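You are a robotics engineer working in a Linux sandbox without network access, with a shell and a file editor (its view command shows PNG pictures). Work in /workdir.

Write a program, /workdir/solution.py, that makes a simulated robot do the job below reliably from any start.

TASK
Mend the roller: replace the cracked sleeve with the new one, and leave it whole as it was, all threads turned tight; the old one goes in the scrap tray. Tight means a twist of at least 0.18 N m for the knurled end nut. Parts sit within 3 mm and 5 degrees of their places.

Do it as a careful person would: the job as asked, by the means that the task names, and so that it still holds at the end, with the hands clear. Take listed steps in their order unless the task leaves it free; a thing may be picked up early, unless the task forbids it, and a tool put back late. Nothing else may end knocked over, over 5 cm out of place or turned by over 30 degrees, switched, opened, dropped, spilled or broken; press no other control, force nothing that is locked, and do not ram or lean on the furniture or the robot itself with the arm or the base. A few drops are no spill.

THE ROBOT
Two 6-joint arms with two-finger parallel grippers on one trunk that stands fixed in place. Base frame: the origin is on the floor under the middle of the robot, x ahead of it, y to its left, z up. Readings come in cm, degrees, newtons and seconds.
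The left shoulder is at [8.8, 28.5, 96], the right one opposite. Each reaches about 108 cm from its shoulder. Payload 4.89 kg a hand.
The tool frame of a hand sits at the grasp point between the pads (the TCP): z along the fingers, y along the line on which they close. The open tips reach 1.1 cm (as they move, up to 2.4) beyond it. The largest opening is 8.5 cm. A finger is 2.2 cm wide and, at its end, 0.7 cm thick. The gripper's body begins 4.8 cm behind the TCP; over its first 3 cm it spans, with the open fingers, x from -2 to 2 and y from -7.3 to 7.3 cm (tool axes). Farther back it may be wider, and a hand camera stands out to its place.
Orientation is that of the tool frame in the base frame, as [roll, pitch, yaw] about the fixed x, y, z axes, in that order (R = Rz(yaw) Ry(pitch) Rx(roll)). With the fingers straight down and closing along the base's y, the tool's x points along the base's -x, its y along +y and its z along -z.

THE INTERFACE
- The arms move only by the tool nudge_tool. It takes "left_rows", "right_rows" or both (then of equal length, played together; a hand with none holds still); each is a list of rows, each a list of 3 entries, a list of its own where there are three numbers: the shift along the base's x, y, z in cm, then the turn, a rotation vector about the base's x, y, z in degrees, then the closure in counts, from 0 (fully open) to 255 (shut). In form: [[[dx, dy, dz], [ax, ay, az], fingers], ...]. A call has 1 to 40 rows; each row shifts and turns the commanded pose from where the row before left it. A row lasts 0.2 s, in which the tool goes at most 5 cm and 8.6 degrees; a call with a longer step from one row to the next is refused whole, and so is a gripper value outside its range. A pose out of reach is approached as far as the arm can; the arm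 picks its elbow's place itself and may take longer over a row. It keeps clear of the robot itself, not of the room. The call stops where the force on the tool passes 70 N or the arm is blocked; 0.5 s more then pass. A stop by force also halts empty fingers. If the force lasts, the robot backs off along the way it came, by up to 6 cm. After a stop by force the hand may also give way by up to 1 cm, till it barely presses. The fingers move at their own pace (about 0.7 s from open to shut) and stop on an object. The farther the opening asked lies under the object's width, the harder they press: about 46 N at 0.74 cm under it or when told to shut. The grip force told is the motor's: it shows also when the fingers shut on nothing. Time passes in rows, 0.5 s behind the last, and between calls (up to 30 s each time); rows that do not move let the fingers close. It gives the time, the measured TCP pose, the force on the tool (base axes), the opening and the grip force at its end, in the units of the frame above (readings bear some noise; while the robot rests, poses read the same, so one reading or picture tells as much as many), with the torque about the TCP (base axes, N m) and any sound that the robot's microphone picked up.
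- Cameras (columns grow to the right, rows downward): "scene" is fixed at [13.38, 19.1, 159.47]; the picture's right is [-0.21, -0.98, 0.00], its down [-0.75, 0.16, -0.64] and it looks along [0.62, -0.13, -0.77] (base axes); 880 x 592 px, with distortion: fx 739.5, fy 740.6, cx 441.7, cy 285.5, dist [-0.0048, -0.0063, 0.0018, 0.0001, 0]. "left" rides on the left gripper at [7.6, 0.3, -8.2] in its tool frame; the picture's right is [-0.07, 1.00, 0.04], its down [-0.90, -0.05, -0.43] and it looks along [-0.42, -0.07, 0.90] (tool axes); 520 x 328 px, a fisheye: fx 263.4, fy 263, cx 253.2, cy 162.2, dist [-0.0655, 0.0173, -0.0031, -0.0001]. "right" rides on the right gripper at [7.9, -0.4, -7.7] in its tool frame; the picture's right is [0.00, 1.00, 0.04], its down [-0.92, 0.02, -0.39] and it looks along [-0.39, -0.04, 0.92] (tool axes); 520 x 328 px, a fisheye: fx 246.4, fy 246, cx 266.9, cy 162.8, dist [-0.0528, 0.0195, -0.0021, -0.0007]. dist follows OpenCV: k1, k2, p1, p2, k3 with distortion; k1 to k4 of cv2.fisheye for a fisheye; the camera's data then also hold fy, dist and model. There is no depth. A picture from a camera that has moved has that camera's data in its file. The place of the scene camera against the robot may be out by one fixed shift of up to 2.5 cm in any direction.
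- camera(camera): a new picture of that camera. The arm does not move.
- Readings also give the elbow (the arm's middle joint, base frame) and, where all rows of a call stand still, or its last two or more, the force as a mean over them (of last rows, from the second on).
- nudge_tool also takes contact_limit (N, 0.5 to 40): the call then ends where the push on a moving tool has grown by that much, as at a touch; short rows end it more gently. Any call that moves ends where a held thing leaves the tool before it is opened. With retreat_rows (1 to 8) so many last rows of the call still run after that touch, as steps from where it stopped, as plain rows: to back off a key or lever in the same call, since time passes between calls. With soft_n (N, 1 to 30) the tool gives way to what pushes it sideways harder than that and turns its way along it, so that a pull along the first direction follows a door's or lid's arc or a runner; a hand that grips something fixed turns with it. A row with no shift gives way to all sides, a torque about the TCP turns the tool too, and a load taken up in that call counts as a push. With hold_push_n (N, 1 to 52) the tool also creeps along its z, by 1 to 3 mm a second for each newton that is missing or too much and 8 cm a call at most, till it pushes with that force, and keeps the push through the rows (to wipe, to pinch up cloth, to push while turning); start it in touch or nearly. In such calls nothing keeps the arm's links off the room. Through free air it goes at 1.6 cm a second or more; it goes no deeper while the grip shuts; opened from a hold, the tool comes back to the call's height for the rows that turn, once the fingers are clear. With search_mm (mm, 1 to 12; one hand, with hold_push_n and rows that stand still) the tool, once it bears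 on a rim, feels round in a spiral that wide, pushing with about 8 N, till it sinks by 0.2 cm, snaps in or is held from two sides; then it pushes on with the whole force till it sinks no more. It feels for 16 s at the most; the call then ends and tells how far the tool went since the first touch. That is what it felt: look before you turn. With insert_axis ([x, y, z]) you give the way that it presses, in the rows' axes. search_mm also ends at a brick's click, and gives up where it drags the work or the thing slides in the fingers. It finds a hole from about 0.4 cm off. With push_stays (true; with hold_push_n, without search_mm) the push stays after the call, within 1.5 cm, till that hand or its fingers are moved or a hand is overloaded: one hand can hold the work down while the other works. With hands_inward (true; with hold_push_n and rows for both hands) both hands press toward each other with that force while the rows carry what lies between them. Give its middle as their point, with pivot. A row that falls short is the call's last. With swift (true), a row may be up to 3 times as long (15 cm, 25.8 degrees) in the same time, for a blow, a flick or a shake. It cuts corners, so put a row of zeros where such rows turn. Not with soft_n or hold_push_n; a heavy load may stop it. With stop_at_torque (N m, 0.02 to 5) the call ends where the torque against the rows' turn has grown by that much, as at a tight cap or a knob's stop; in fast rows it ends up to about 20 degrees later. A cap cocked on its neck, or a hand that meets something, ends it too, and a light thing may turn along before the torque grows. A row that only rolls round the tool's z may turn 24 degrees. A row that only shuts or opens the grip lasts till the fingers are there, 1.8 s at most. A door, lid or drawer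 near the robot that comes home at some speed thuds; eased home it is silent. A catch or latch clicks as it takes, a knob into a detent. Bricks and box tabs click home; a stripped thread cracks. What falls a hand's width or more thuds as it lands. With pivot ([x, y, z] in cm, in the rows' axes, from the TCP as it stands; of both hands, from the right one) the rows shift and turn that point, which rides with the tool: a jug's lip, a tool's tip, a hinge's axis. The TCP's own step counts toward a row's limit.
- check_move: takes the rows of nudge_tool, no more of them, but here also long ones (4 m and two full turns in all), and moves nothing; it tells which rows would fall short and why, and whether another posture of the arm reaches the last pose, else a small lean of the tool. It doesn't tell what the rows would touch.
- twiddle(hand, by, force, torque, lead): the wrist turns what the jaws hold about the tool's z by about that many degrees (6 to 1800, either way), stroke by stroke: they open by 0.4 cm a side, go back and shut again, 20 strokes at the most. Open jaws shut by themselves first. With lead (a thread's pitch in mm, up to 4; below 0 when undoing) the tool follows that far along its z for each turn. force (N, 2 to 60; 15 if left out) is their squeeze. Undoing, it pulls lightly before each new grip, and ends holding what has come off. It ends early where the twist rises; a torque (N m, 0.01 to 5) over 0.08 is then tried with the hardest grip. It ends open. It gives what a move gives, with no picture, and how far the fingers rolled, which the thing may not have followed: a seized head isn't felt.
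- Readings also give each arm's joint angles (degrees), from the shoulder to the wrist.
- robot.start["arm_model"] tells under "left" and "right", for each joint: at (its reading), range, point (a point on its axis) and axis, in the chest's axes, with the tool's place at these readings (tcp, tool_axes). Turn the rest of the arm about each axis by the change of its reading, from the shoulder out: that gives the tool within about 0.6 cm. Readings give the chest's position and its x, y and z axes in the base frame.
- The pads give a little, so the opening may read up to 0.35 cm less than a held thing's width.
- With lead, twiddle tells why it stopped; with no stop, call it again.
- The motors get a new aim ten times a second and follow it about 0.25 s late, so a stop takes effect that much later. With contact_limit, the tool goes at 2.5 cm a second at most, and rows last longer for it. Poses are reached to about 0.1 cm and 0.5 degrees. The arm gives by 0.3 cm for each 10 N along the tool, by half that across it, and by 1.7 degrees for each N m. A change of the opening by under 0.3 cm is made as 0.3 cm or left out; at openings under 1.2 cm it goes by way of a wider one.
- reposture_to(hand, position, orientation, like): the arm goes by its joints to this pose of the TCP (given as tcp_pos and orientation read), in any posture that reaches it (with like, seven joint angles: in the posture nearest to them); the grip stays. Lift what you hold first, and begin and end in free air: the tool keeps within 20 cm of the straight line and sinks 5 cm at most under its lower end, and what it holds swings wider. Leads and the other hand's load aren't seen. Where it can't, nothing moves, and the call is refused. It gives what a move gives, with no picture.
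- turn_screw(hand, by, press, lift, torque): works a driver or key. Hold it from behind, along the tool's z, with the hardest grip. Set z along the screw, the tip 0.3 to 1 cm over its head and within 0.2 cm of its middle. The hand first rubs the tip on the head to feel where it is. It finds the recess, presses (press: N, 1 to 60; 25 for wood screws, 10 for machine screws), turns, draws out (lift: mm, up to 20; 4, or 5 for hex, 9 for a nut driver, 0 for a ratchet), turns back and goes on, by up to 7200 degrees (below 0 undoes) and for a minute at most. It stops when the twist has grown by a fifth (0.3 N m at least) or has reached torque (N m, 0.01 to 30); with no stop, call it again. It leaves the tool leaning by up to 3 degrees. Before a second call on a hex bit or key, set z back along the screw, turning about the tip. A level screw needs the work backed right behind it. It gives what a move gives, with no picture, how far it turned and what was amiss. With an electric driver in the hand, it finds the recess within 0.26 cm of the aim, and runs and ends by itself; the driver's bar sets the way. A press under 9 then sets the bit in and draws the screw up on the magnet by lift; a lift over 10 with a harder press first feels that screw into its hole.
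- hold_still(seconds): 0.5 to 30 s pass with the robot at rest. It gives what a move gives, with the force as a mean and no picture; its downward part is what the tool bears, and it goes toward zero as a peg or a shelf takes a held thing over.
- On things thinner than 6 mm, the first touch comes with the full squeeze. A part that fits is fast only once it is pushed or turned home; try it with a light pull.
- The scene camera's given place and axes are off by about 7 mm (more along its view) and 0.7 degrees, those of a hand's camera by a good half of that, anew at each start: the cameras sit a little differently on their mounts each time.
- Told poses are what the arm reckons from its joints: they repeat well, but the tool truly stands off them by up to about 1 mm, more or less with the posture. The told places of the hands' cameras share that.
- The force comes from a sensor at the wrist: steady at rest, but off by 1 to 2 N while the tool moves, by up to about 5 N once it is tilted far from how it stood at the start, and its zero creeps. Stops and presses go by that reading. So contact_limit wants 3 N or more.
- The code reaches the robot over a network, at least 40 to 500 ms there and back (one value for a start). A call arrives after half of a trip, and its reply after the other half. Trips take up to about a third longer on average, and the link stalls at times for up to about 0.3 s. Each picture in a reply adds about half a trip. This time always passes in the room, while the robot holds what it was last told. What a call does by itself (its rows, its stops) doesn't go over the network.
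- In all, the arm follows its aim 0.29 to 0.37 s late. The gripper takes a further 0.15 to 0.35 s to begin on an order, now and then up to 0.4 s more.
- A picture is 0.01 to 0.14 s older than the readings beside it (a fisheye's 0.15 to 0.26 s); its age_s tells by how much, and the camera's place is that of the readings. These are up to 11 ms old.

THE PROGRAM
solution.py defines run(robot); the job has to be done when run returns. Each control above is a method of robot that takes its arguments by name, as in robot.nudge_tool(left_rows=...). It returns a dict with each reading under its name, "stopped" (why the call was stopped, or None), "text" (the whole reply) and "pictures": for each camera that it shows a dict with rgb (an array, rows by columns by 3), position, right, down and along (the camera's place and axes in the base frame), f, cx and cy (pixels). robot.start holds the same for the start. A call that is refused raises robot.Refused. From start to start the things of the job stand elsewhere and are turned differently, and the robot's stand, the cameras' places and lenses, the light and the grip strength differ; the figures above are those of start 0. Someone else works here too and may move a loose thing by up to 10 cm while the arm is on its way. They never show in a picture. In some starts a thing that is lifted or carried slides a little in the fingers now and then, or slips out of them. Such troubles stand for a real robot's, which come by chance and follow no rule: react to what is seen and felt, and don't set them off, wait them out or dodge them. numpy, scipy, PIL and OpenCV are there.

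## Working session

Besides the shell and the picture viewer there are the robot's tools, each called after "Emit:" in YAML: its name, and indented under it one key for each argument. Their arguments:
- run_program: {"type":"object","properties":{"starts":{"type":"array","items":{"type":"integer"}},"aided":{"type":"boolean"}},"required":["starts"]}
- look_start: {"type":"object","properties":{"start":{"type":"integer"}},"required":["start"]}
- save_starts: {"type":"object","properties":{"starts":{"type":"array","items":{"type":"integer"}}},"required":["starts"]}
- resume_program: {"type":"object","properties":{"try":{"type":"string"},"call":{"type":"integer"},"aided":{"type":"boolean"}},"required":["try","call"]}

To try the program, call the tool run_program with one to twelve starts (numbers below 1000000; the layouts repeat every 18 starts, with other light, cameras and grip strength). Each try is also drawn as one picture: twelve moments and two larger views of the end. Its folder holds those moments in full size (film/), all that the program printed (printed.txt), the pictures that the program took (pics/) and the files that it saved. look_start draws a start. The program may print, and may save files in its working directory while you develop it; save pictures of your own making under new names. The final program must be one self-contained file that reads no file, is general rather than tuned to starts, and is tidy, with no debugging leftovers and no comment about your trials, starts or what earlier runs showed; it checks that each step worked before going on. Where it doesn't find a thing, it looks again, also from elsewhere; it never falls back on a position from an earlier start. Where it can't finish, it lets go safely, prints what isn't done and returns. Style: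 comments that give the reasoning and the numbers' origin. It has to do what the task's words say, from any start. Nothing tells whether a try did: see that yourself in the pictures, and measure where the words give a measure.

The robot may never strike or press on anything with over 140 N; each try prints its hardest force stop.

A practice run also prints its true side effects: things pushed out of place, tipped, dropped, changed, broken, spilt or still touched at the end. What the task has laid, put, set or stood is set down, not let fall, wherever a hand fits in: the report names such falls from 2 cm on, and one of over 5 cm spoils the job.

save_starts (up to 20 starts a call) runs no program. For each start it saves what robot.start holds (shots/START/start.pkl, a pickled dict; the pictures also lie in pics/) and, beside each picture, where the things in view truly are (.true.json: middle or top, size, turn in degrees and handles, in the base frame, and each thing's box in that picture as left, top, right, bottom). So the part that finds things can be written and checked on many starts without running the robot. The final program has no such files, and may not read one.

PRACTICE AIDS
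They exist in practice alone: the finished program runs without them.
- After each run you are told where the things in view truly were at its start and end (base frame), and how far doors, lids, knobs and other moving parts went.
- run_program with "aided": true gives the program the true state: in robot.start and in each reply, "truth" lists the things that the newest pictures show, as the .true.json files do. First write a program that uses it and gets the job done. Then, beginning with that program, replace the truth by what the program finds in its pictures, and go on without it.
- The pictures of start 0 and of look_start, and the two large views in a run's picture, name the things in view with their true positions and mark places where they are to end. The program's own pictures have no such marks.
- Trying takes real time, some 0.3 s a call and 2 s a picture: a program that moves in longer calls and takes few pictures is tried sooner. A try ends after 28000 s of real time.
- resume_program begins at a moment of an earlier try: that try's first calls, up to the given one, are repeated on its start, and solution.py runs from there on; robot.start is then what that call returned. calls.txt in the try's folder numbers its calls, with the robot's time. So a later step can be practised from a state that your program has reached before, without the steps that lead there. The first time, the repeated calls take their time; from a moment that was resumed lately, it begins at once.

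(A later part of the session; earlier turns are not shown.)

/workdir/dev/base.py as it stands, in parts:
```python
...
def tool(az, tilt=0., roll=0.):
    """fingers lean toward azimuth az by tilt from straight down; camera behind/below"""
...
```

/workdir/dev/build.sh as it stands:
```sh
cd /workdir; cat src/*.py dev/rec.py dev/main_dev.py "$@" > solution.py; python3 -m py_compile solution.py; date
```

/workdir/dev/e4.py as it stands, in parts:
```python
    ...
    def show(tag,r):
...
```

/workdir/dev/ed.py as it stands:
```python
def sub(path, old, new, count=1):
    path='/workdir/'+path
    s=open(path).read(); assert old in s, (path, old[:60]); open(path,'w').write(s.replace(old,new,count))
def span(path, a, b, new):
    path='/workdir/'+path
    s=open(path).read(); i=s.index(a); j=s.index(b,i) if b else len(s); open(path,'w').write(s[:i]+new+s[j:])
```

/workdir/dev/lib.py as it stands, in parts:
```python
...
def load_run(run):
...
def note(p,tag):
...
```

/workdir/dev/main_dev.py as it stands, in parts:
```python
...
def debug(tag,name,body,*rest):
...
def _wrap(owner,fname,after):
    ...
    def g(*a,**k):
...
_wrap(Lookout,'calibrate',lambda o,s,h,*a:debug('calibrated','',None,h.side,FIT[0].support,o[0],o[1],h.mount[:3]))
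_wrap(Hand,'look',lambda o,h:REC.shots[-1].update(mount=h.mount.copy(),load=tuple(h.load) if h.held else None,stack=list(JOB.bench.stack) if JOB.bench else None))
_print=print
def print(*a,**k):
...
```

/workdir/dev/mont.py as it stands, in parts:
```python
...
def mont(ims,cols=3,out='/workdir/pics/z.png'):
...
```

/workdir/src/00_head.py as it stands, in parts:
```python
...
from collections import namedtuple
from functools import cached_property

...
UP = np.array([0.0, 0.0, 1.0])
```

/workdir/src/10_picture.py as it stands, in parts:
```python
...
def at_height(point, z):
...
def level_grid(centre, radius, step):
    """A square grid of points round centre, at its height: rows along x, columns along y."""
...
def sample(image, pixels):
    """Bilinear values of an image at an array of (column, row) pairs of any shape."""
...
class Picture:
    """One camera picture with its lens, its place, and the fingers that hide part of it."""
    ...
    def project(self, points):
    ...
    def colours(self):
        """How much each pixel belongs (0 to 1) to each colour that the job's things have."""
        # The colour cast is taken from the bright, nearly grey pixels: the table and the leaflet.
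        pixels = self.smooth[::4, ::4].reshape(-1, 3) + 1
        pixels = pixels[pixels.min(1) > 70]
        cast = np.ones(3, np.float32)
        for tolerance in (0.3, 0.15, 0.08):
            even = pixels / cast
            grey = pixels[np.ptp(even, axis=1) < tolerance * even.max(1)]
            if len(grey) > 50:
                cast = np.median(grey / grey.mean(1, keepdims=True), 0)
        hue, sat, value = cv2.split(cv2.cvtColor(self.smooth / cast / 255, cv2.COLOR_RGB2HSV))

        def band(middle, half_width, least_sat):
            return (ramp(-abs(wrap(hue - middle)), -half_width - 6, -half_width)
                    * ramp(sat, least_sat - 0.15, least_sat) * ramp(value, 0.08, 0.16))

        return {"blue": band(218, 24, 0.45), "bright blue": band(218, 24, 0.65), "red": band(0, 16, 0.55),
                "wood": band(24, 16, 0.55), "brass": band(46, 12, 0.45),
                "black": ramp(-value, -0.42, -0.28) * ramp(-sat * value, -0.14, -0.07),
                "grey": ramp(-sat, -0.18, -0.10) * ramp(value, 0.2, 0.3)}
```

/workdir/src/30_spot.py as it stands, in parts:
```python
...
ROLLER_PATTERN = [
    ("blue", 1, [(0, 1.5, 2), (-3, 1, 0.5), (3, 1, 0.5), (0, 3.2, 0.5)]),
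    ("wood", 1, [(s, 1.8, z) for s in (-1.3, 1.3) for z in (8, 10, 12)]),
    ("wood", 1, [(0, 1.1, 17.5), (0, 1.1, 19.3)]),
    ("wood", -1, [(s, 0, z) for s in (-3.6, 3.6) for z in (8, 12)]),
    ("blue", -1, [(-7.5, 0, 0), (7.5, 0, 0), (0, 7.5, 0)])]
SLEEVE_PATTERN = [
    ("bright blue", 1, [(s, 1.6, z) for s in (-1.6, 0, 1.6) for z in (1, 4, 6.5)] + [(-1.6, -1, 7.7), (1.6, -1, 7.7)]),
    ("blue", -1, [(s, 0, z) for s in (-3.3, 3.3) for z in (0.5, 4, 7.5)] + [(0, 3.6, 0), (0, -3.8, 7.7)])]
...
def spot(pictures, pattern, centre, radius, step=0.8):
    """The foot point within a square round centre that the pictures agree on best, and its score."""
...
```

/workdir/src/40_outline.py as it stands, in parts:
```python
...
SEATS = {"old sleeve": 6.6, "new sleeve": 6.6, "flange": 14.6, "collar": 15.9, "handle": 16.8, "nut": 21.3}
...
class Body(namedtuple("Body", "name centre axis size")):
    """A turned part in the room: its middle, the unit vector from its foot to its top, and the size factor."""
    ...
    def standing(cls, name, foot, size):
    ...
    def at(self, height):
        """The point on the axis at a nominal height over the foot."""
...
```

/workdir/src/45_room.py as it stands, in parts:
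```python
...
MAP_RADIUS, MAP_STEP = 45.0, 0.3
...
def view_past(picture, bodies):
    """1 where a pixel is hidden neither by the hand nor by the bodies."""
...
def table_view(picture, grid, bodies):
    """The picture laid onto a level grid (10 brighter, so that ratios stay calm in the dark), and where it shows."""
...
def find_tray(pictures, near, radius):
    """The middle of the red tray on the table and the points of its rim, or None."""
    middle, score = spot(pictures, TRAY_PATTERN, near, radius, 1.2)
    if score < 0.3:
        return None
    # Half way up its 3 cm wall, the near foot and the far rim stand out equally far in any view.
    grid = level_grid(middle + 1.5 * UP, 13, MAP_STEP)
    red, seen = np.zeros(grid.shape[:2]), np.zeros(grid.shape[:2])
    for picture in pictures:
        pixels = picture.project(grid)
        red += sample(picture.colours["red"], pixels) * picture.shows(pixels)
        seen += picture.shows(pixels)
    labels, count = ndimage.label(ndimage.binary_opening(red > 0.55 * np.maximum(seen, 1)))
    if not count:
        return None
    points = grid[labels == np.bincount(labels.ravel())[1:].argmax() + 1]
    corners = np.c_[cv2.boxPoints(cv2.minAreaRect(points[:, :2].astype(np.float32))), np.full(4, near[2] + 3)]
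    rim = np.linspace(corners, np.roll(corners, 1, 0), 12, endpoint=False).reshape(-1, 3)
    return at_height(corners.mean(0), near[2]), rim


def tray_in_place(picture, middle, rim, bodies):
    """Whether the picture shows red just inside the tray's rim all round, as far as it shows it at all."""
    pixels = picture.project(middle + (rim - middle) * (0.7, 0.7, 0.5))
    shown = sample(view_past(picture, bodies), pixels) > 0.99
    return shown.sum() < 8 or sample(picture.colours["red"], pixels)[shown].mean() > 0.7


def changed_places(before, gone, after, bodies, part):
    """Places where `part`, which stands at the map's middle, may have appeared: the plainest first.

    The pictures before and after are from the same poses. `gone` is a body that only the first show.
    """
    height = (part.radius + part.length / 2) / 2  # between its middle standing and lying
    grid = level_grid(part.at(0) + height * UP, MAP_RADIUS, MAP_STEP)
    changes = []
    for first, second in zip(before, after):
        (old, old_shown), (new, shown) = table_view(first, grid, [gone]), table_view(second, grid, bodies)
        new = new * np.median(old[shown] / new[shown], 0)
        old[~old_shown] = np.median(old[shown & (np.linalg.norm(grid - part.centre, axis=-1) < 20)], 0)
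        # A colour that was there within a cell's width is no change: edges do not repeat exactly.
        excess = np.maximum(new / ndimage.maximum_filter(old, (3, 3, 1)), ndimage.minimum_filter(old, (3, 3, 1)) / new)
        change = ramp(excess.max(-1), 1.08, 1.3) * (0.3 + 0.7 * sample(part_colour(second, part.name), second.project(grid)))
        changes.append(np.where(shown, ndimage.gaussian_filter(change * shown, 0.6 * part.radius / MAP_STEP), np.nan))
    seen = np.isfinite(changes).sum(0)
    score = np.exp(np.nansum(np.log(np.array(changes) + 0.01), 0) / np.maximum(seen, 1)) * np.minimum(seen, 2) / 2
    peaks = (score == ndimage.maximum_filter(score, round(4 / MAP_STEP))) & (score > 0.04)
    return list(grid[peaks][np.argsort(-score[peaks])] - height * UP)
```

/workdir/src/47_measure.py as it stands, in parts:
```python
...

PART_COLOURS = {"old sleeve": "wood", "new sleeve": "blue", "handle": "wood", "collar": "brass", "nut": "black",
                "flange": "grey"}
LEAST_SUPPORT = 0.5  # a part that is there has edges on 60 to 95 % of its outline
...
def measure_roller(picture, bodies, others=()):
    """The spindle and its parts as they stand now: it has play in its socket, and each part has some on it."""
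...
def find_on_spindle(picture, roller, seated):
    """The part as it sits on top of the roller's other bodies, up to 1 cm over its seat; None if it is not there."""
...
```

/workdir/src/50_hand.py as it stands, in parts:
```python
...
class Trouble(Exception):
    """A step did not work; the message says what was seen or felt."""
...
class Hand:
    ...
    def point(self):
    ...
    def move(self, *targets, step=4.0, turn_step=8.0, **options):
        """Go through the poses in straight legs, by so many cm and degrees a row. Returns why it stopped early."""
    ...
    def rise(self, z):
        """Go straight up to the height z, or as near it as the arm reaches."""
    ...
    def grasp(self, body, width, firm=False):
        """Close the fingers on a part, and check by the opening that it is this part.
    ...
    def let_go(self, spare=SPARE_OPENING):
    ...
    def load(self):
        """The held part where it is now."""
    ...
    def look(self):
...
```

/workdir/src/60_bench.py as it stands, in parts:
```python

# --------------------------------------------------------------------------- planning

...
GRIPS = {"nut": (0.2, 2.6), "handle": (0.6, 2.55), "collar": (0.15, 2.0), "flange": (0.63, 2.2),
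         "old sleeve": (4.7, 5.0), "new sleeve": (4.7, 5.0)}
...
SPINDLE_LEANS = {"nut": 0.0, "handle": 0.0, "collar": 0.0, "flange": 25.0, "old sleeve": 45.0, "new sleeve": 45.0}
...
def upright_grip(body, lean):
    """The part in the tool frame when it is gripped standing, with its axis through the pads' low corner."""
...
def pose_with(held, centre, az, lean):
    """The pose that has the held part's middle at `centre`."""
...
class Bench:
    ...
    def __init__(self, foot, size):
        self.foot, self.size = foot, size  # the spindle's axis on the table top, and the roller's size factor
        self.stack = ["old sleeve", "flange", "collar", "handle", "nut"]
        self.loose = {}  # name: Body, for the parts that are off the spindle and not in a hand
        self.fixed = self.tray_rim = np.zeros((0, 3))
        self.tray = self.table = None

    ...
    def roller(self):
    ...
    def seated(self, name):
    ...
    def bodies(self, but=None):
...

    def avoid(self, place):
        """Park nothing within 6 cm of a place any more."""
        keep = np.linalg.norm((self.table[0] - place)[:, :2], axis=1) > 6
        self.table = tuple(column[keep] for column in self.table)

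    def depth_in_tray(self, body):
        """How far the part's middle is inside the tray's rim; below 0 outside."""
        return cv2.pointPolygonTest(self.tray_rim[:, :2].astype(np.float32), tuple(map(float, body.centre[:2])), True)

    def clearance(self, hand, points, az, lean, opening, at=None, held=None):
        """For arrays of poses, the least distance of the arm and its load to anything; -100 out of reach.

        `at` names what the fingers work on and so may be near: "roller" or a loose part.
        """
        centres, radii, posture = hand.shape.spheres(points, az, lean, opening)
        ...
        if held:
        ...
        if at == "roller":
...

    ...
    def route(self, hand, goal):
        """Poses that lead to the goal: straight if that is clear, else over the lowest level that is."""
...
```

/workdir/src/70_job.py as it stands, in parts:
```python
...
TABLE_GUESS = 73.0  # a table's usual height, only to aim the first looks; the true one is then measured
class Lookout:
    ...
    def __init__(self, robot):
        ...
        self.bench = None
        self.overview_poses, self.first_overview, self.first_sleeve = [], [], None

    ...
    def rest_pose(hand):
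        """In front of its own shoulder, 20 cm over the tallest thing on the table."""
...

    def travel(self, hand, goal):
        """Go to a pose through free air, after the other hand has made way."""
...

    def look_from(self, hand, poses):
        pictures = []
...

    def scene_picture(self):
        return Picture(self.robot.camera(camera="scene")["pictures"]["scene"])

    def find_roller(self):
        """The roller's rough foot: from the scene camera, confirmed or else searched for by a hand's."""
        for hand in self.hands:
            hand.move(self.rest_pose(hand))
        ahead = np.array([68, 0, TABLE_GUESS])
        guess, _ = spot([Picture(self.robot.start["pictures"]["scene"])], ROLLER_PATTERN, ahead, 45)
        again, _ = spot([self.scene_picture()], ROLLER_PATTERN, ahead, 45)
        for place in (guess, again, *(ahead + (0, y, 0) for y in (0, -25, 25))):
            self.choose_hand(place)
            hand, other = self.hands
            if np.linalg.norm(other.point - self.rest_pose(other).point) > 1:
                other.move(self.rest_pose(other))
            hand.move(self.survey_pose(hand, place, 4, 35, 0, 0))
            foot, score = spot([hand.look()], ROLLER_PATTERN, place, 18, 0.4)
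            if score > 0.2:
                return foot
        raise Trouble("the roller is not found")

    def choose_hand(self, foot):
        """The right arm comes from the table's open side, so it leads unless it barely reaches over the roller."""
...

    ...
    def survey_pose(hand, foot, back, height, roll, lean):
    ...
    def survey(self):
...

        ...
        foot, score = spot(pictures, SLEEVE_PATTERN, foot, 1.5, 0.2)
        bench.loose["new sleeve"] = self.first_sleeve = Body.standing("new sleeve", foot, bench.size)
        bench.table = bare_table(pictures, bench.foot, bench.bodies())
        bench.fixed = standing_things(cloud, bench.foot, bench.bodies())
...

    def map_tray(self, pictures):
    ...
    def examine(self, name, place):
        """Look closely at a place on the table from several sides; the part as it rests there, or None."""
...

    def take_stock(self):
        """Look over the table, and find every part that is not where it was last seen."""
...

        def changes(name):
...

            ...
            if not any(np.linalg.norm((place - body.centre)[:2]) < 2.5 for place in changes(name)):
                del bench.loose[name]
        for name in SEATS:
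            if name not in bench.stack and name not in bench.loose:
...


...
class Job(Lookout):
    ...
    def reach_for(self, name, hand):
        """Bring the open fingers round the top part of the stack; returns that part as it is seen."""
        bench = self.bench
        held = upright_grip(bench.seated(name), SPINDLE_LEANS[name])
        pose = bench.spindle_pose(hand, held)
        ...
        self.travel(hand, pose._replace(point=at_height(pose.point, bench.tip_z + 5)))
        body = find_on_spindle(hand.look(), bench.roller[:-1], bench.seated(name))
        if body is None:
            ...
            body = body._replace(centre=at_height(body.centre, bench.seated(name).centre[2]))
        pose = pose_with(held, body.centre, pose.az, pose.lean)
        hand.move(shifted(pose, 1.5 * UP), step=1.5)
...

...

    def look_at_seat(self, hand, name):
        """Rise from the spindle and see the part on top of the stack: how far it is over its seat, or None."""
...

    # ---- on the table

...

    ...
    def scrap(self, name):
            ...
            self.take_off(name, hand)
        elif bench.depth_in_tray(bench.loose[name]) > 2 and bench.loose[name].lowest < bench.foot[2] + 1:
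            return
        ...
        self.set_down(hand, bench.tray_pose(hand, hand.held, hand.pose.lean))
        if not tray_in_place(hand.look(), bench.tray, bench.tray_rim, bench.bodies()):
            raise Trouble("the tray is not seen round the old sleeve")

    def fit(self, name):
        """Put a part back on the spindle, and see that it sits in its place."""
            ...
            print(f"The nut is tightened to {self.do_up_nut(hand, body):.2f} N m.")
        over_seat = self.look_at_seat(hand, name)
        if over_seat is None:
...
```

View /workdir/pics/z.png

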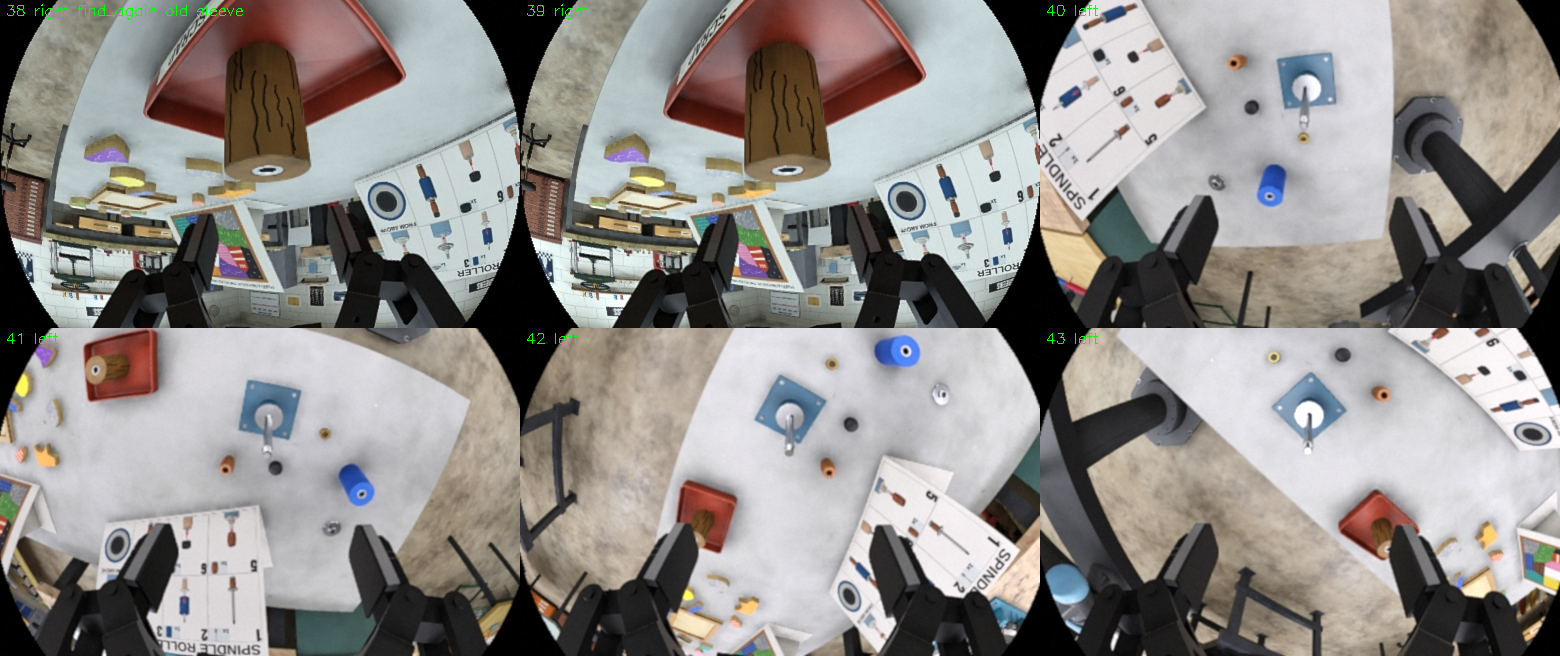

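```bash
cd /workdir/dev && cat > t12.py <<'E'
from lib import *
ims=[]
for run,k in (('011_start3',39),('011_start8',None),('011_start12',None)):
    P,B=load_run(run)
    ks=[i+1 for i,p in enumerate(P) if p.data['tag']=='find_again old sleeve'][:1]
    first=[p for p in P[2:13]]
    mid,rim=find_tray(first,B['foot'],45)
    t=P[ks[0]].data['truth']['scrap tray']
    print(run,mid,B['tray'],t)
    for k in ks:
        p=P[k]; s=note(P[k-1],'find_again')
        for m,r in ((mid,rim),(B['tray'],B['tray_rim'])):
            px=p.project(m+(r-m)*(0.7,0.7,0.5)); shown=sample(view_past(p,[s]),px)>0.99
            print(sample(p.colours['red'],px)[shown].mean(), cv2.cvtColor(sample(p.smooth,px)[shown][None]/255,cv2.COLOR_RGB2HSV)[0][::5].T)
            print('depth',cv2.pointPolygonTest(r[:, :2].astype(np.float32), tuple(map(float, s.centre[:2])), True), s.lowest-B['foot'][2])
            im=p.rgb.copy()
            for q in px: cv2.circle(im,tuple(q.round().astype(int)),2,(0,255,0),-1)
            for q in p.project(r): cv2.circle(im,tuple(q.round().astype(int)),2,(0,0,255),-1)
            ims.append(im)
mont(ims,2)
E
python3 t12.py
```

```text
011_start3 [ 90.18 -21.38  73.78] [ 90.24 -21.31  73.78] {'name': 'scrap tray', 'centre': [90.0, -21.0, 75.2], 'size': [15.2, 11.7, 2.8], 'yaw': -41.0, 'tilt': 0, 'foot_top_z': [73.8, 76.6]}
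0.5949328 [[  8.43   6.89 358.43   6.94 357.75   0.53   8.14]
 [  0.71   0.66   0.26   0.63   0.24   0.24   0.77]
 [  0.22   0.39   0.55   0.38   0.48   0.68   0.25]]
depth -0.3817662887479959 0.39550549016108505
0.57866514 [[  6.56   6.84 358.93   0.73   7.88   6.84   7.36]
 [  0.69   0.66   0.26   0.26   0.78   0.54   0.67]
 [  0.24   0.4    0.56   0.72   0.27   0.38   0.41]]
depth -0.44642646482457154 0.39550549016108505
011_start8 [97.36 -6.83 72.66] [97.07 -6.24 72.66] {'name': 'scrap tray', 'centre': [96.9, -6.1, 74.0], 'size': [14.3, 12.7, 2.9], 'yaw': -62.0, 'tilt': 0, 'foot_top_z': [72.6, 75.5]}
0.60735065 [[0.87 1.31 2.81 1.9  3.17 3.15 0.65 1.29]
 [0.88 0.72 0.33 0.88 0.43 0.3  0.88 0.88]
 [0.33 0.45 0.81 0.36 0.59 0.83 0.41 0.37]]
depth -0.4204969974193726 0.3998914881810407
0.34195918 [[2.19 3.27 2.49 1.61 2.38 3.57 2.64]
 [0.45 0.36 0.46 0.4  0.64 0.3  0.4 ]
 [0.61 0.82 0.67 0.64 0.41 0.82 0.69]]
depth -0.8650725161565397 0.3998914881810407
011_start12 [ 56.22 -39.92  72.16] [ 55.51 -40.09  72.16] {'name': 'scrap tray', 'centre': [56.2, -39.5, 73.6], 'size': [14.4, 12.5, 2.8], 'yaw': -73.0, 'tilt': 0, 'foot_top_z': [72.2, 75.0]}
0.63854355 [[351.92 352.82 353.88 354.72 355.95 353.13 355.21 353.5  354.03 353.18]
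 [  0.22   0.59   0.71   0.51   0.57   0.17   0.78   0.57   0.35   0.16]
 [  0.56   0.27   0.34   0.46   0.64   0.7    0.28   0.43   0.68   0.58]]
depth -16.071082620525182 -0.049963508364044174
0.54435235 [[350.38 353.95 355.45 353.36 354.2  353.21 355.28 354.15 354.66 351.62]
 [  0.27   0.71   0.71   0.42   0.51   0.27   0.76   0.57   0.37   0.22]
 [  0.46   0.23   0.31   0.59   0.62   0.58   0.3    0.52   0.69   0.5 ]]
depth -16.84985177554475 -0.049963508364044174
```

View /workdir/pics/z.png

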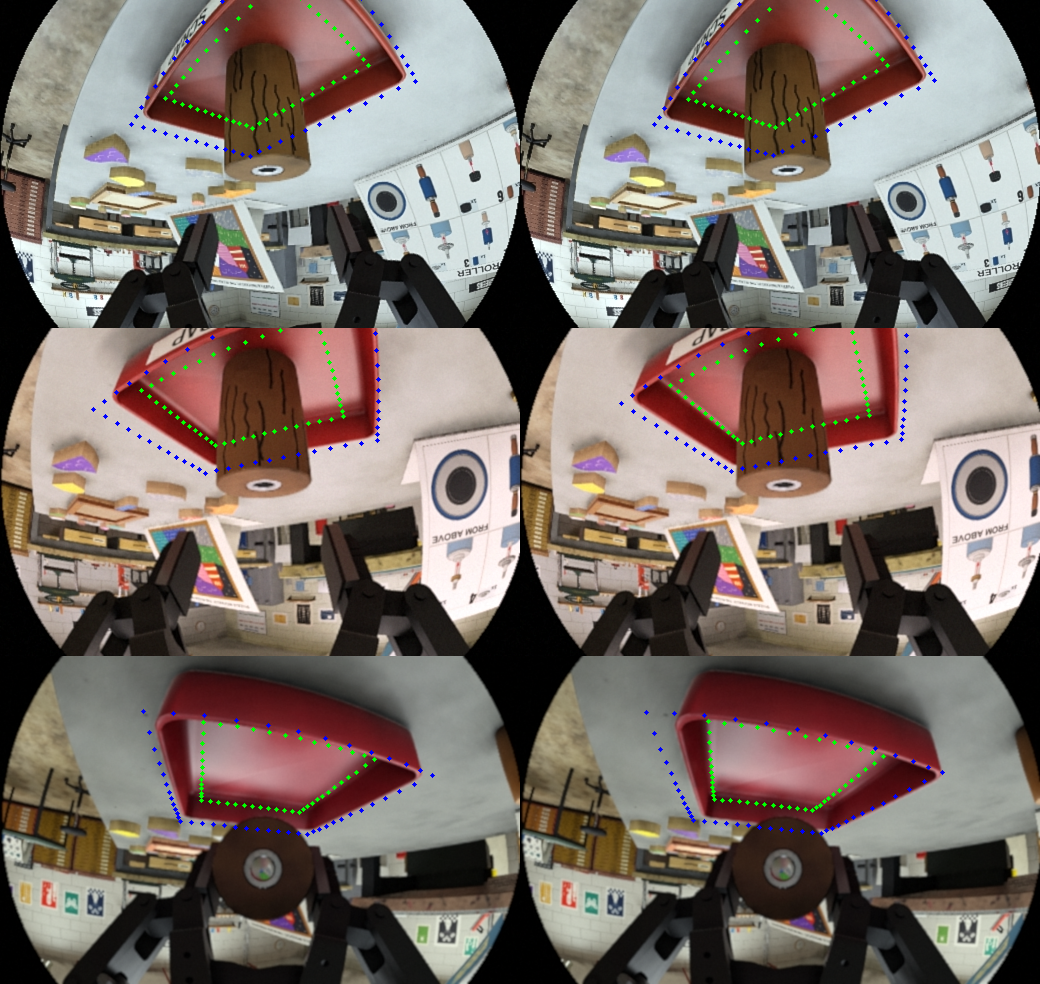

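```bash
cd /workdir; grep -v changed runs/011_start12/dbg.txt | cut -c1-170 | sed -n 9,62p
```

```text
#32 t59 s13 on_spindle nut err [ 0.03 -0.05  0.06] tilt 0/0 0.89 0.83 0.00
#66 t159 s14 held nut err [-0.21 -0.05 -0.27] tilt 0/1 MOVED [ 0.   -0.02 -0.42]
#68 t167 s15 held nut err [ 0.26 -0.02 -0.29] tilt 0/0 
#72 t173 s16 find_again nut err [ 0.12 -0.03 -0.02] tilt 0/0 0.92
#74 t176 s17 on_spindle handle err [ 0.03 -0.03  0.12] tilt 0/0 0.74 0.57 0.15
#79 t186 s18 held handle err [ 0.1  -0.02  0.  ] tilt 0/0 
#81 t191 s19 held handle err [ 0.03 -0.02  0.02] tilt 0/0 
#85 t199 s20 find_again handle err [ 0.14 -0.01  0.02] tilt 0/0 0.92
#87 t202 s21 on_spindle collar err [ 0.   -0.01  0.09] tilt 0/0 0.85 0.38 0.11
#92 t213 s22 held collar err [ 0.06 -0.02 -0.03] tilt 0/0 
#94 t218 s23 held collar err [ 0.04 -0.1   0.04] tilt 0/0 
#98 t224 s24 find_again collar err [ 0.2  -0.02 -0.01] tilt 0/0 0.84
#100 t228 s25 on_spindle flange err [ 0.02 -0.05  0.03] tilt 0/0 0.68 0.99 0.01
#105 t238 s26 held flange err [ 0.04 -0.    0.  ] tilt 0/0 
#107 t243 s27 held flange err [ 0.11  0.   -0.03] tilt 0/0 
#111 t250 s28 find_again flange err [ 0.1  -0.02 -0.01] tilt 0/0 0.57
#113 t253 s29 on_spindle old sleeve err [-0.02 -0.04 -0.05] tilt 0/0 0.82 0.35 -0.01
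#118 t268 s30 held old sleeve err [ 0.06 -0.05 -0.04] tilt 0/1 
#119 >>> Trouble: the old sleeve left the fingers.
#131 t291 s35 spot   red 5 [ 56.44 -39.35  72.16] 1.00
#137 t304 s38 recognise old sleeve err [ 0.06 -0.07  0.01] tilt 90/90 [ 77.14 -35.15  76.01] [ 0.74  0.67 -0.  ]
#139 t309 s39 find_again old sleeve err [-0.05 -0.14  0.02] tilt 90/90 0.71
#145 t321 s40 held old sleeve err [-0.07  0.02  0.03] tilt 90/90 
#149 t329 s41 find_again old sleeve err [-0.04  0.16  0.16] tilt 90/90 0.64
#150 >>> Trouble: the tray is not seen round the old sleeve.
#162 t352 s47 spot   red 5 [ 56.44 -39.35  72.16] 0.77
#164 t361 s48 find_again old sleeve err [ 0.18 -0.29  0.16] tilt 90/90 0.59
#170 t377 s49 held old sleeve err [-0.13  0.24  0.12] tilt 90/90 
#174 t385 s50 find_again old sleeve err [-0.09  0.2   0.17] tilt 90/90 0.62
#175 >>> Trouble: the tray is not seen round the old sleeve.
#187 t408 s56 spot   red 5 [ 56.44 -39.35  72.16] 0.77
#189 t417 s57 find_again old sleeve err [ 0.11 -0.23  0.17] tilt 90/90 0.65
#195 t433 s58 held old sleeve err [-0.15  0.21  0.1 ] tilt 90/90 
#199 t441 s59 find_again old sleeve err [-0.09  0.11  0.16] tilt 90/90 0.63
#200 >>> Trouble: the tray is not seen round the old sleeve.
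#212 t464 s65 spot   red 5 [ 56.44 -39.35  72.16] 0.78
#214 t473 s66 find_again old sleeve err [ 0.08 -0.24  0.16] tilt 90/90 0.64
#220 t489 s67 held old sleeve err [-0.03  0.29  0.17] tilt 90/90 
#224 t497 s68 find_again old sleeve err [-0.07  0.16  0.17] tilt 90/90 0.62
#225 >>> Trouble: the tray is not seen round the old sleeve.
#237 t520 s74 spot   red 5 [ 55.24 -39.35  72.16] 0.78
#239 t529 s75 find_again old sleeve err [ 0.05 -0.27  0.17] tilt 90/90 0.66
#245 t544 s76 held old sleeve err [-0.06  0.38  0.14] tilt 90/90 
#249 t552 s77 find_again old sleeve err [0.02 0.22 0.16] tilt 90/90 0.63
#250 >>> Trouble: the tray is not seen round the old sleeve.
Traceback (most recent call last):
  File "solution.py", line 1807, in run
    try: job.do()
         ~~~~~~^^
  File "solution.py", line 1742, in do
    self.persist(self.scrap, "old sleeve")
    ~~~~~~~~~~~~^^^^^^^^^^^^^^^^^^^^^^^^^^
  File "solution.py", line 1736, in persist
    raise Trouble(f"{ATTEMPTS} attempts with the {name} failed")
```

```bash
cd /workdir; grep "nudge l" runs/011_start3/log.txt | sed -n '80,200p' | cut -c1-150 | head -50; grep "nudge r" runs/011_start3/log.txt | grep "119\.\|120\." | cut -c1-150
```

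```text
110 253.8 nudge l 2 [0.   0.   2.03]  [79.33, 31.61, 79.04] [180.0, 25.1, -177.3] F [-0.8, 0.7, -0.3] T [-0.05, -0.17, -0.02] w 3.8 0.1 
112 258.0 nudge l 15 [-41.3   10.39  41.02]  [38.14, 41.94, 119.96] [-180.0, 0.4, -179.7] F [0.5, 0.2, -0.9] T [-0.02, 0.05, -0.01] w 3.8 0.1 
142 322.2 nudge l 16 [ 37.2  -38.78 -13.01]  [75.3, 3.13, 107.04] [180.0, 0.5, -55.1] F [0.1, 0.3, -0.5] T [-0.06, 0.01, 0.0] w 8.48 0.0 
144 325.0 nudge l 9 [ 0. -0.  0.]  [75.31, 3.18, 107.01] [180.0, 0.5, -127.1] F [-0.1, -0.2, -0.2] T [0.01, -0.02, -0.01] w 8.48 0.0 
146 327.8 nudge l 9 [0. 0. 0.]  [75.34, 3.19, 106.98] [179.9, 0.2, 160.8] F [-0.5, 0.5, -0.8] T [-0.1, -0.08, 0.0] w 8.48 0.0 
148 330.6 nudge l 9 [0. 0. 0.]  [75.34, 3.19, 106.99] [179.9, 0.2, 88.9] F [-0.1, -0.4, -0.3] T [0.03, -0.03, -0.01] w 8.48 0.1 
150 333.6 nudge l 10 [0. 0. 0.]  [75.33, 3.2, 106.99] [-180.0, 0.2, 16.8] F [0.3, 0.1, -0.7] T [-0.02, 0.04, -0.01] w 8.48 0.0 
152 340.1 nudge l 21 [-37.2   38.78  13.01]  [38.14, 42.1, 120.02] [-179.9, 0.2, -179.5] F [-0.2, -0.1, -0.9] T [0.0, -0.04, -0.01] w 8.48 0.1 
169 370.9 nudge l 16 [ 37.2  -38.78 -13.01]  [75.34, 3.33, 106.99] [179.7, 0.1, -54.9] F [0.2, 0.8, -0.6] T [-0.15, 0.02, -0.01] w 8.48 0.2 
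171 373.7 nudge l 9 [ 0. -0.  0.]  [75.34, 3.37, 107.03] [179.8, -0.1, -127.4] F [-0.9, -0.1, -0.8] T [0.0, -0.14, 0.0] w 8.48 0.1 
173 376.5 nudge l 9 [0. 0. 0.]  [75.35, 3.38, 107.02] [179.9, -0.1, 160.8] F [-0.5, 0.3, -0.4] T [-0.04, -0.07, 0.01] w 8.48 0.2 
175 379.3 nudge l 9 [0. 0. 0.]  [75.37, 3.38, 107.01] [179.9, -0.1, 88.8] F [0.3, 0.0, -1.0] T [-0.01, 0.05, -0.01] w 8.48 0.1 
177 382.3 nudge l 10 [0. 0. 0.]  [75.38, 3.38, 107.02] [179.9, -0.1, 16.9] F [-0.4, 0.4, -0.7] T [-0.07, -0.06, 0.0] w 8.48 0.1 
179 388.8 nudge l 21 [-37.2   38.78  13.01]  [38.18, 42.19, 120.06] [-179.9, 0.4, -179.6] F [0.3, -0.4, -0.2] T [0.04, 0.05, -0.01] w 8.48 0.1 
196 420.3 nudge l 16 [ 37.2  -38.78 -13.01]  [75.43, 3.53, 107.22] [179.8, 0.2, -55.1] F [-0.2, 0.1, -0.2] T [-0.03, -0.03, -0.01] w 8.48 0.1 
198 424.0 nudge l 9 [ 0. -0.  0.]  [75.44, 3.44, 107.07] [179.8, 0.3, -127.3] F [-0.4, -0.2, -0.5] T [0.01, -0.06, 0.0] w 8.48 0.1 
200 426.8 nudge l 9 [0. 0. 0.]  [75.47, 3.45, 107.1] [179.8, 0.3, 160.7] F [-0.5, 0.8, -0.4] T [-0.13, -0.08, 0.0] w 8.48 0.1 
202 429.6 nudge l 9 [0. 0. 0.]  [75.41, 3.43, 107.1] [179.8, 0.3, 88.6] F [-0.6, 0.4, -0.8] T [-0.05, -0.1, -0.01] w 8.48 0.1 
204 432.6 nudge l 10 [0. 0. 0.]  [75.39, 3.44, 107.1] [179.9, 0.3, 16.7] F [0.1, 0.5, -0.5] T [-0.1, 0.01, -0.01] w 8.48 0.1 
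206 439.1 nudge l 21 [-37.2   38.78  13.01]  [38.25, 42.3, 120.11] [-179.9, 0.4, -179.7] F [-0.1, -0.5, -0.6] T [0.06, -0.04, 0.0] w 8.48 0.1 
223 470.4 nudge l 16 [ 37.2  -38.78 -13.01]  [75.4, 3.54, 107.03] [-179.8, 0.5, -55.5] F [0.1, -0.2, -0.3] T [0.0, 0.0, 0.0] w 8.48 0.2 
225 473.3 nudge l 9 [ 0. -0.  0.]  [75.47, 3.58, 107.14] [179.9, 0.3, -127.6] F [-0.5, -0.1, -0.5] T [-0.01, -0.06, -0.01] w 8.48 0.2 
227 476.1 nudge l 9 [0. 0. 0.]  [75.48, 3.57, 107.14] [180.0, 0.4, 160.7] F [-0.1, -0.1, -0.2] T [0.01, -0.01, -0.01] w 8.48 0.1 
229 478.9 nudge l 9 [0. 0. 0.]  [75.49, 3.57, 107.15] [180.0, 0.4, 88.6] F [-0.2, -0.2, -0.5] T [0.01, -0.02, 0.0] w 8.48 0.0 
231 481.9 nudge l 10 [0. 0. 0.]  [75.48, 3.58, 107.16] [180.0, 0.4, 16.5] F [0.0, -0.3, -0.5] T [0.02, -0.02, 0.0] w 8.48 0.1 
233 488.4 nudge l 21 [-37.2   38.78  13.01]  [38.24, 42.42, 120.17] [-179.7, 0.3, -179.5] F [0.4, 0.0, -0.3] T [-0.01, 0.06, -0.01] w 8.48 0.0 
250 522.1 nudge l 16 [ 37.2  -38.78 -13.01]  [75.51, 3.75, 107.28] [-179.9, 0.0, -55.3] F [-0.3, -0.1, -0.2] T [-0.01, -0.04, -0.01] w 8.48 0.1 
1 2.1 nudge r 7 [-13.51 -19.95   0.56]  [37.99, -41.96, 120.02] [179.8, 0.1, 180.0] F [-0.1, 0.3, 0.2] T [-0.06, -0.02, 0.0] w 8.52 0.1 
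141 318.3 nudge r 17 [-51.52 -20.59  33.23]  [38.14, -41.92, 119.91] [-180.0, 0.1, 180.0] F [0.1, -0.5, 0.4] T [0.05, 0.01, -0.02] w 7.12 0.0 
168 367.0 nudge r 17 [-51.43 -20.57  33.23]  [38.09, -41.95, 119.91] [-180.0, 0.3, 179.9] F [-0.3, -0.1, 0.1] T [0.01, -0.06, -0.01] w 7.2 0.0 
195 415.6 nudge r 17 [-51.37 -20.63  33.23]  [37.96, -41.91, 119.88] [179.8, 0.5, 180.0] F [-0.2, -0.4, 0.1] T [0.05, -0.07, -0.01] w 7.2 0.0 
222 466.4 nudge r 17 [-51.31 -20.6   33.23]  [37.86, -41.78, 119.92] [179.8, 0.3, -180.0] F [-0.7, 0.1, 0.0] T [-0.01, -0.12, -0.02] w 7.12 0.1 
249 517.3 nudge r 17 [-51.42 -20.64  33.23]  [38.01, -41.69, 119.9] [179.9, 0.2, 179.8] F [-0.6, -0.3, 0.4] T [0.04, -0.09, -0.02] w 7.2 0.0 
```

```bash
cd /workdir/dev && cat > t13.py <<'E'
from lib import *
for run in ('011_start3','011_start8','011_start12','011_start0'):
    P,B=load_run(run); st=pickle.load(open(f'/workdir/runs/{run}/start.pkl','rb'))
    D=[]
    for p in P:
        c=p.data['cam']
        if c=='scene': continue
        R0=Rotation.from_euler('xyz',st[c+'_orientation'],degrees=True).as_matrix(); p0=Picture(st['pictures'][c])
        off=(np.array(st[c+'_tcp_pos'])-p0.told_position)@p0.told_axes.T
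        tcp=p.told_position+off@p.told_axes
        D.append(tcp-p.tool[0])
    D=np.array(D); n=np.linalg.norm(D,axis=1); print(run,np.percentile(n,[50,90,100]),D.mean(0),D.std(0), [round(p.data['age_s'],2) for p in P[2:8]])
E
python3 t13.py
```

```text
011_start3 [0.03 0.05 0.1 ] [0. 0. 0.] [0.02 0.02 0.03] [0.24, 0.24, 0.23, 0.23, 0.26, 0.26]
011_start8 [0.05 0.08 0.12] [0.02 0.02 0.  ] [0.03 0.04 0.02] [0.18, 0.17, 0.18, 0.16, 0.19, 0.18]
011_start12 [0.04 0.06 0.13] [ 0.    0.   -0.02] [0.02 0.02 0.02] [0.18, 0.18, 0.15, 0.15, 0.18, 0.18]
011_start0 [0.04 0.07 0.1 ] [ 0.    0.01 -0.01] [0.03 0.03 0.03] [0.18, 0.17, 0.18, 0.19, 0.19, 0.16]
```

```bash
cd /workdir/dev && cat > /tmp/e.py <<'E'
import sys; sys.path.insert(0,'/workdir/dev')
from ed import *
sub('src/45_room.py',"12, endpoint=False).reshape(-1, 3)","12, endpoint=False, axis=1).reshape(-1, 3)")
span('src/45_room.py','def tray_in_place','def changed_places','')
sub('src/45_room.py','def changed_places(before, gone, after, bodies, part):','def changed_places(before, gone, after, bodies, part, radius=MAP_RADIUS):')
sub('src/45_room.py',"The pictures before and after are from the same poses. `gone` is a body that only the first show.","The pictures before and after are from the same poses; `gone` and `bodies` are the parts known in each.")
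sub('src/45_room.py',"grid = level_grid(part.at(0) + height * UP, MAP_RADIUS, MAP_STEP)","grid = level_grid(part.at(0) + height * UP, radius, MAP_STEP)")
sub('src/45_room.py',"table_view(first, grid, [gone])","table_view(first, grid, gone)")
sub('src/10_picture.py','''"red": band(0, 16, 0.55),
                "wood": band(24, 16, 0.55), "brass": band(46, 12, 0.45),''','''"red": band(0, 16, 0.5),
                "wood": band(24, 16, 0.55), "pale wood": band(24, 16, 0.35), "brass": band(46, 12, 0.45),''')
sub('src/47_measure.py','''{"old sleeve": "wood", "new sleeve": "blue", "handle": "wood", "collar": "brass", "nut": "black",
                "flange": "grey"}''','''{"old sleeve": "pale wood", "new sleeve": "blue", "handle": "pale wood", "collar": "brass",
                "nut": "black", "flange": "grey"}''')
J='src/70_job.py'
sub(J,"self.overview_poses, self.first_overview, self.first_sleeve = [], [], None","""# How the table looked before the work: what has changed since shows where a lost part is.
        self.overview_poses, self.first_overview, self.first_scene, self.first_bodies = [], [], None, []""")
span(J,'    def travel(','    def look_from','''    def rest(self, hand):
        if np.linalg.norm(hand.point - self.rest_pose(hand).point) > 1:
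            hand.move(*self.bench.route(hand, self.rest_pose(hand)) if self.bench else [self.rest_pose(hand)])

    def travel(self, hand, goal):
        """Go to a pose through free air, after the other hand has made way."""
        self.rest(next(other for other in self.hands if other is not hand))
        poses = [hand.pose]
        for pose in self.bench.route(hand, goal):
            if np.linalg.norm(pose.point - poses[-1].point) > 0.01 or not np.allclose(pose[1:], poses[-1][1:]):
                poses.append(pose)
        stopped = hand.move(*poses[1:], step=2.5 if hand.held else 4.0)
        miss = np.linalg.norm(hand.point - goal.point)
        if stopped or miss > 1.2:
            raise Trouble(f"the {hand.side} hand did not get to {goal.point.round(1)}: {stopped or 'it fell short'}")
        if miss > 0.2:  # poses are reached to 0.1 cm; more is drift in the sum of the rows
            hand.pose = hand.pose._replace(point=hand.point)

''')
span(J,'    def find_roller(','    def choose_hand','''    def find_roller(self):
        """The roller's rough foot: from the scene camera, confirmed or else searched for by a hand's."""
        ahead = np.array([68, 0, TABLE_GUESS])
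        self.first_scene = self.scene_picture()
        # The hands stand differently in these two pictures, so what they hide in one shows in the other.
        guesses = [spot([picture], ROLLER_PATTERN, ahead, 45)[0]
                   for picture in (Picture(self.robot.start["pictures"]["scene"]), self.first_scene)]
        for place in (*guesses, *(ahead + (0, y, 0) for y in (0, -25, 25))):
            self.choose_hand(place)
            hand, other = self.hands
            self.rest(other)
            hand.move(self.survey_pose(hand, place, 4, 35, 0, 0))
            foot, score = spot([hand.look()], ROLLER_PATTERN, place, 18, 0.4)
            if score > 0.2:
                return foot
        raise Trouble("the roller is not found")

''')
sub(J,'''    def scene_picture(self):
''','''    def scene_picture(self):
        """The whole table, with both hands drawn back."""
        for hand in self.hands:
            self.rest(hand)
''')
sub(J,'''        bench.loose["new sleeve"] = self.first_sleeve = Body.standing("new sleeve", foot, bench.size)
''','''        bench.loose["new sleeve"] = Body.standing("new sleeve", foot, bench.size)
        self.first_bodies = bench.bodies()
''')
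span(J,'    def take_stock(','# ------------------------------------------','''    def changes(self, name, before, after, radius=MAP_RADIUS):
        part = Body.standing(name, self.bench.foot, self.bench.size)
        return changed_places(before, self.first_bodies, after, self.bench.bodies(but=name), part, radius)

    def likely_places(self, name, overview):
        """Where to look for a part: at changes near the roller, where it was last seen, then all over the table."""
        yield from self.changes(name, self.first_overview, overview)[:3]
        if name in self.bench.last_seen:
            yield self.bench.last_seen[name]
        scene = self.scene_picture()
        if name == "new sleeve":
            yield from (spot(pictures, SLEEVE_PATTERN, self.bench.foot, 45)[0] for pictures in (overview, [scene]))
        yield from self.changes(name, [self.first_scene], [scene], 75)[:4]
        yield from self.changes(name, self.first_overview, overview)[3:6]

    def take_stock(self):
        """Look over the table, and find every part that is not where it was last seen."""
        bench, hand = self.bench, self.hands[0]
        hand.closure = 0
        overview = self.look_from(hand, self.overview_poses)
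        self.map_tray(overview)
        for name, body in list(bench.loose.items()):
            places = self.changes(name, self.first_overview, overview)
            if not any(np.linalg.norm((place - body.centre)[:2]) < 2.5 for place in places):
                bench.forget(name)
        for name in [name for name in SEATS if name not in bench.stack and name not in bench.loose]:
            tried = []
            for place in self.likely_places(name, overview):
                if all(np.linalg.norm((place - other)[:2]) > 1.5 for other in tried):
                    tried.append(place)
                    if body := self.examine(name, place):
                        bench.loose[name] = body
                        break
            else:
                raise Trouble(f"the {name} is not found on the table")


''')
sub('src/60_bench.py','''        self.fixed = self.tray_rim''','''        self.last_seen = {}
        self.fixed = self.tray_rim''')
sub('src/60_bench.py','''    def avoid(self, place):''','''    def forget(self, name):
        self.last_seen[name] = self.loose.pop(name).centre

    def avoid(self, place):''')
span('src/60_bench.py','    def depth_in_tray','    def clearance','''    def in_tray(self, name):
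        """Whether a part rests on the tray's floor, with its middle well inside the rim."""
        if name not in self.loose or self.loose[name].lowest > self.foot[2] + 1:
            return False
        middle = tuple(map(float, self.loose[name].centre[:2]))
        return cv2.pointPolygonTest(self.tray_rim[:, :2].astype(np.float32), middle, True) > 2

''')
sub(J,"        del bench.loose[name]\n        if seen is None:","        bench.forget(name)\n        if seen is None:")
span(J,'        body = find_on_spindle(hand.look(), bench.roller[:-1]','        pose = pose_with(held, body.centre','''        picture, below = hand.look(), [body for body in bench.roller if body.name != name]
        body = find_on_spindle(picture, below, seat) or measure_roller(picture, [*below, seat])[-1]
        if abs(body.centre[2] - seat.centre[2]) < 0.3:
            body = body._replace(centre=at_height(body.centre, seat.centre[2]))
''')
sub(J,'''returns that part as it is seen."""
        bench = self.bench
        held = upright_grip(bench.seated(name), SPINDLE_LEANS[name])''','''returns that part as it is seen."""
        bench, seat = self.bench, self.bench.seated(name)
        held = upright_grip(seat, SPINDLE_LEANS[name])''')
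span(J,'    def look_at_seat','    # ---- on the table','''    def check_seat(self, hand, name):
        """Rise from the spindle and find the part on top of the stack: how far it is over its seat, or None."""
        bench = self.bench
        bench.stack = [other for other in bench.stack if other != name]
        hand.rise(bench.tip_z + 5)
        body = find_on_spindle(hand.look(), bench.roller, bench.seated(name))
        if body is None:  # what the camera does not show is felt for
            with suppress(Trouble):
                hand.grasp(self.reach_for(name, hand), GRIPS[name][1] * bench.size)
                body = hand.load
            hand.let_go()
            hand.rise(bench.tip_z + 5)
        if body is None:
            return None
        bench.stack.append(name)
        return body.centre[2] - bench.seated(name).centre[2]

''')
sub(J,'self.look_at_seat(','self.check_seat(',5)
sub('src/00_head.py','from functools','from contextlib import suppress\nfrom functools')
sub(J,"elif bench.depth_in_tray(bench.loose[name]) > 2 and bench.loose[name].lowest < bench.foot[2] + 1:","elif bench.in_tray(name):")
span(J,'        if not tray_in_place','    def fit(','''        self.take_stock()  # the tray is a loose thing too, and may have been moved
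        if not bench.in_tray(name):
            raise Trouble(f"the {name} is not in the tray")

''')
sub('dev/main_dev.py',"_wrap(Hand,'look',","_wrap(Lookout,'travel',lambda o,s,h,g:np.linalg.norm(h.point-g.point)>0.2 and debug('miss','',None,h.point-g.point))\n_wrap(Hand,'look',")
E
python3 /tmp/e.py && sh build.sh
```

```text
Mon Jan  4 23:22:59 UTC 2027
```

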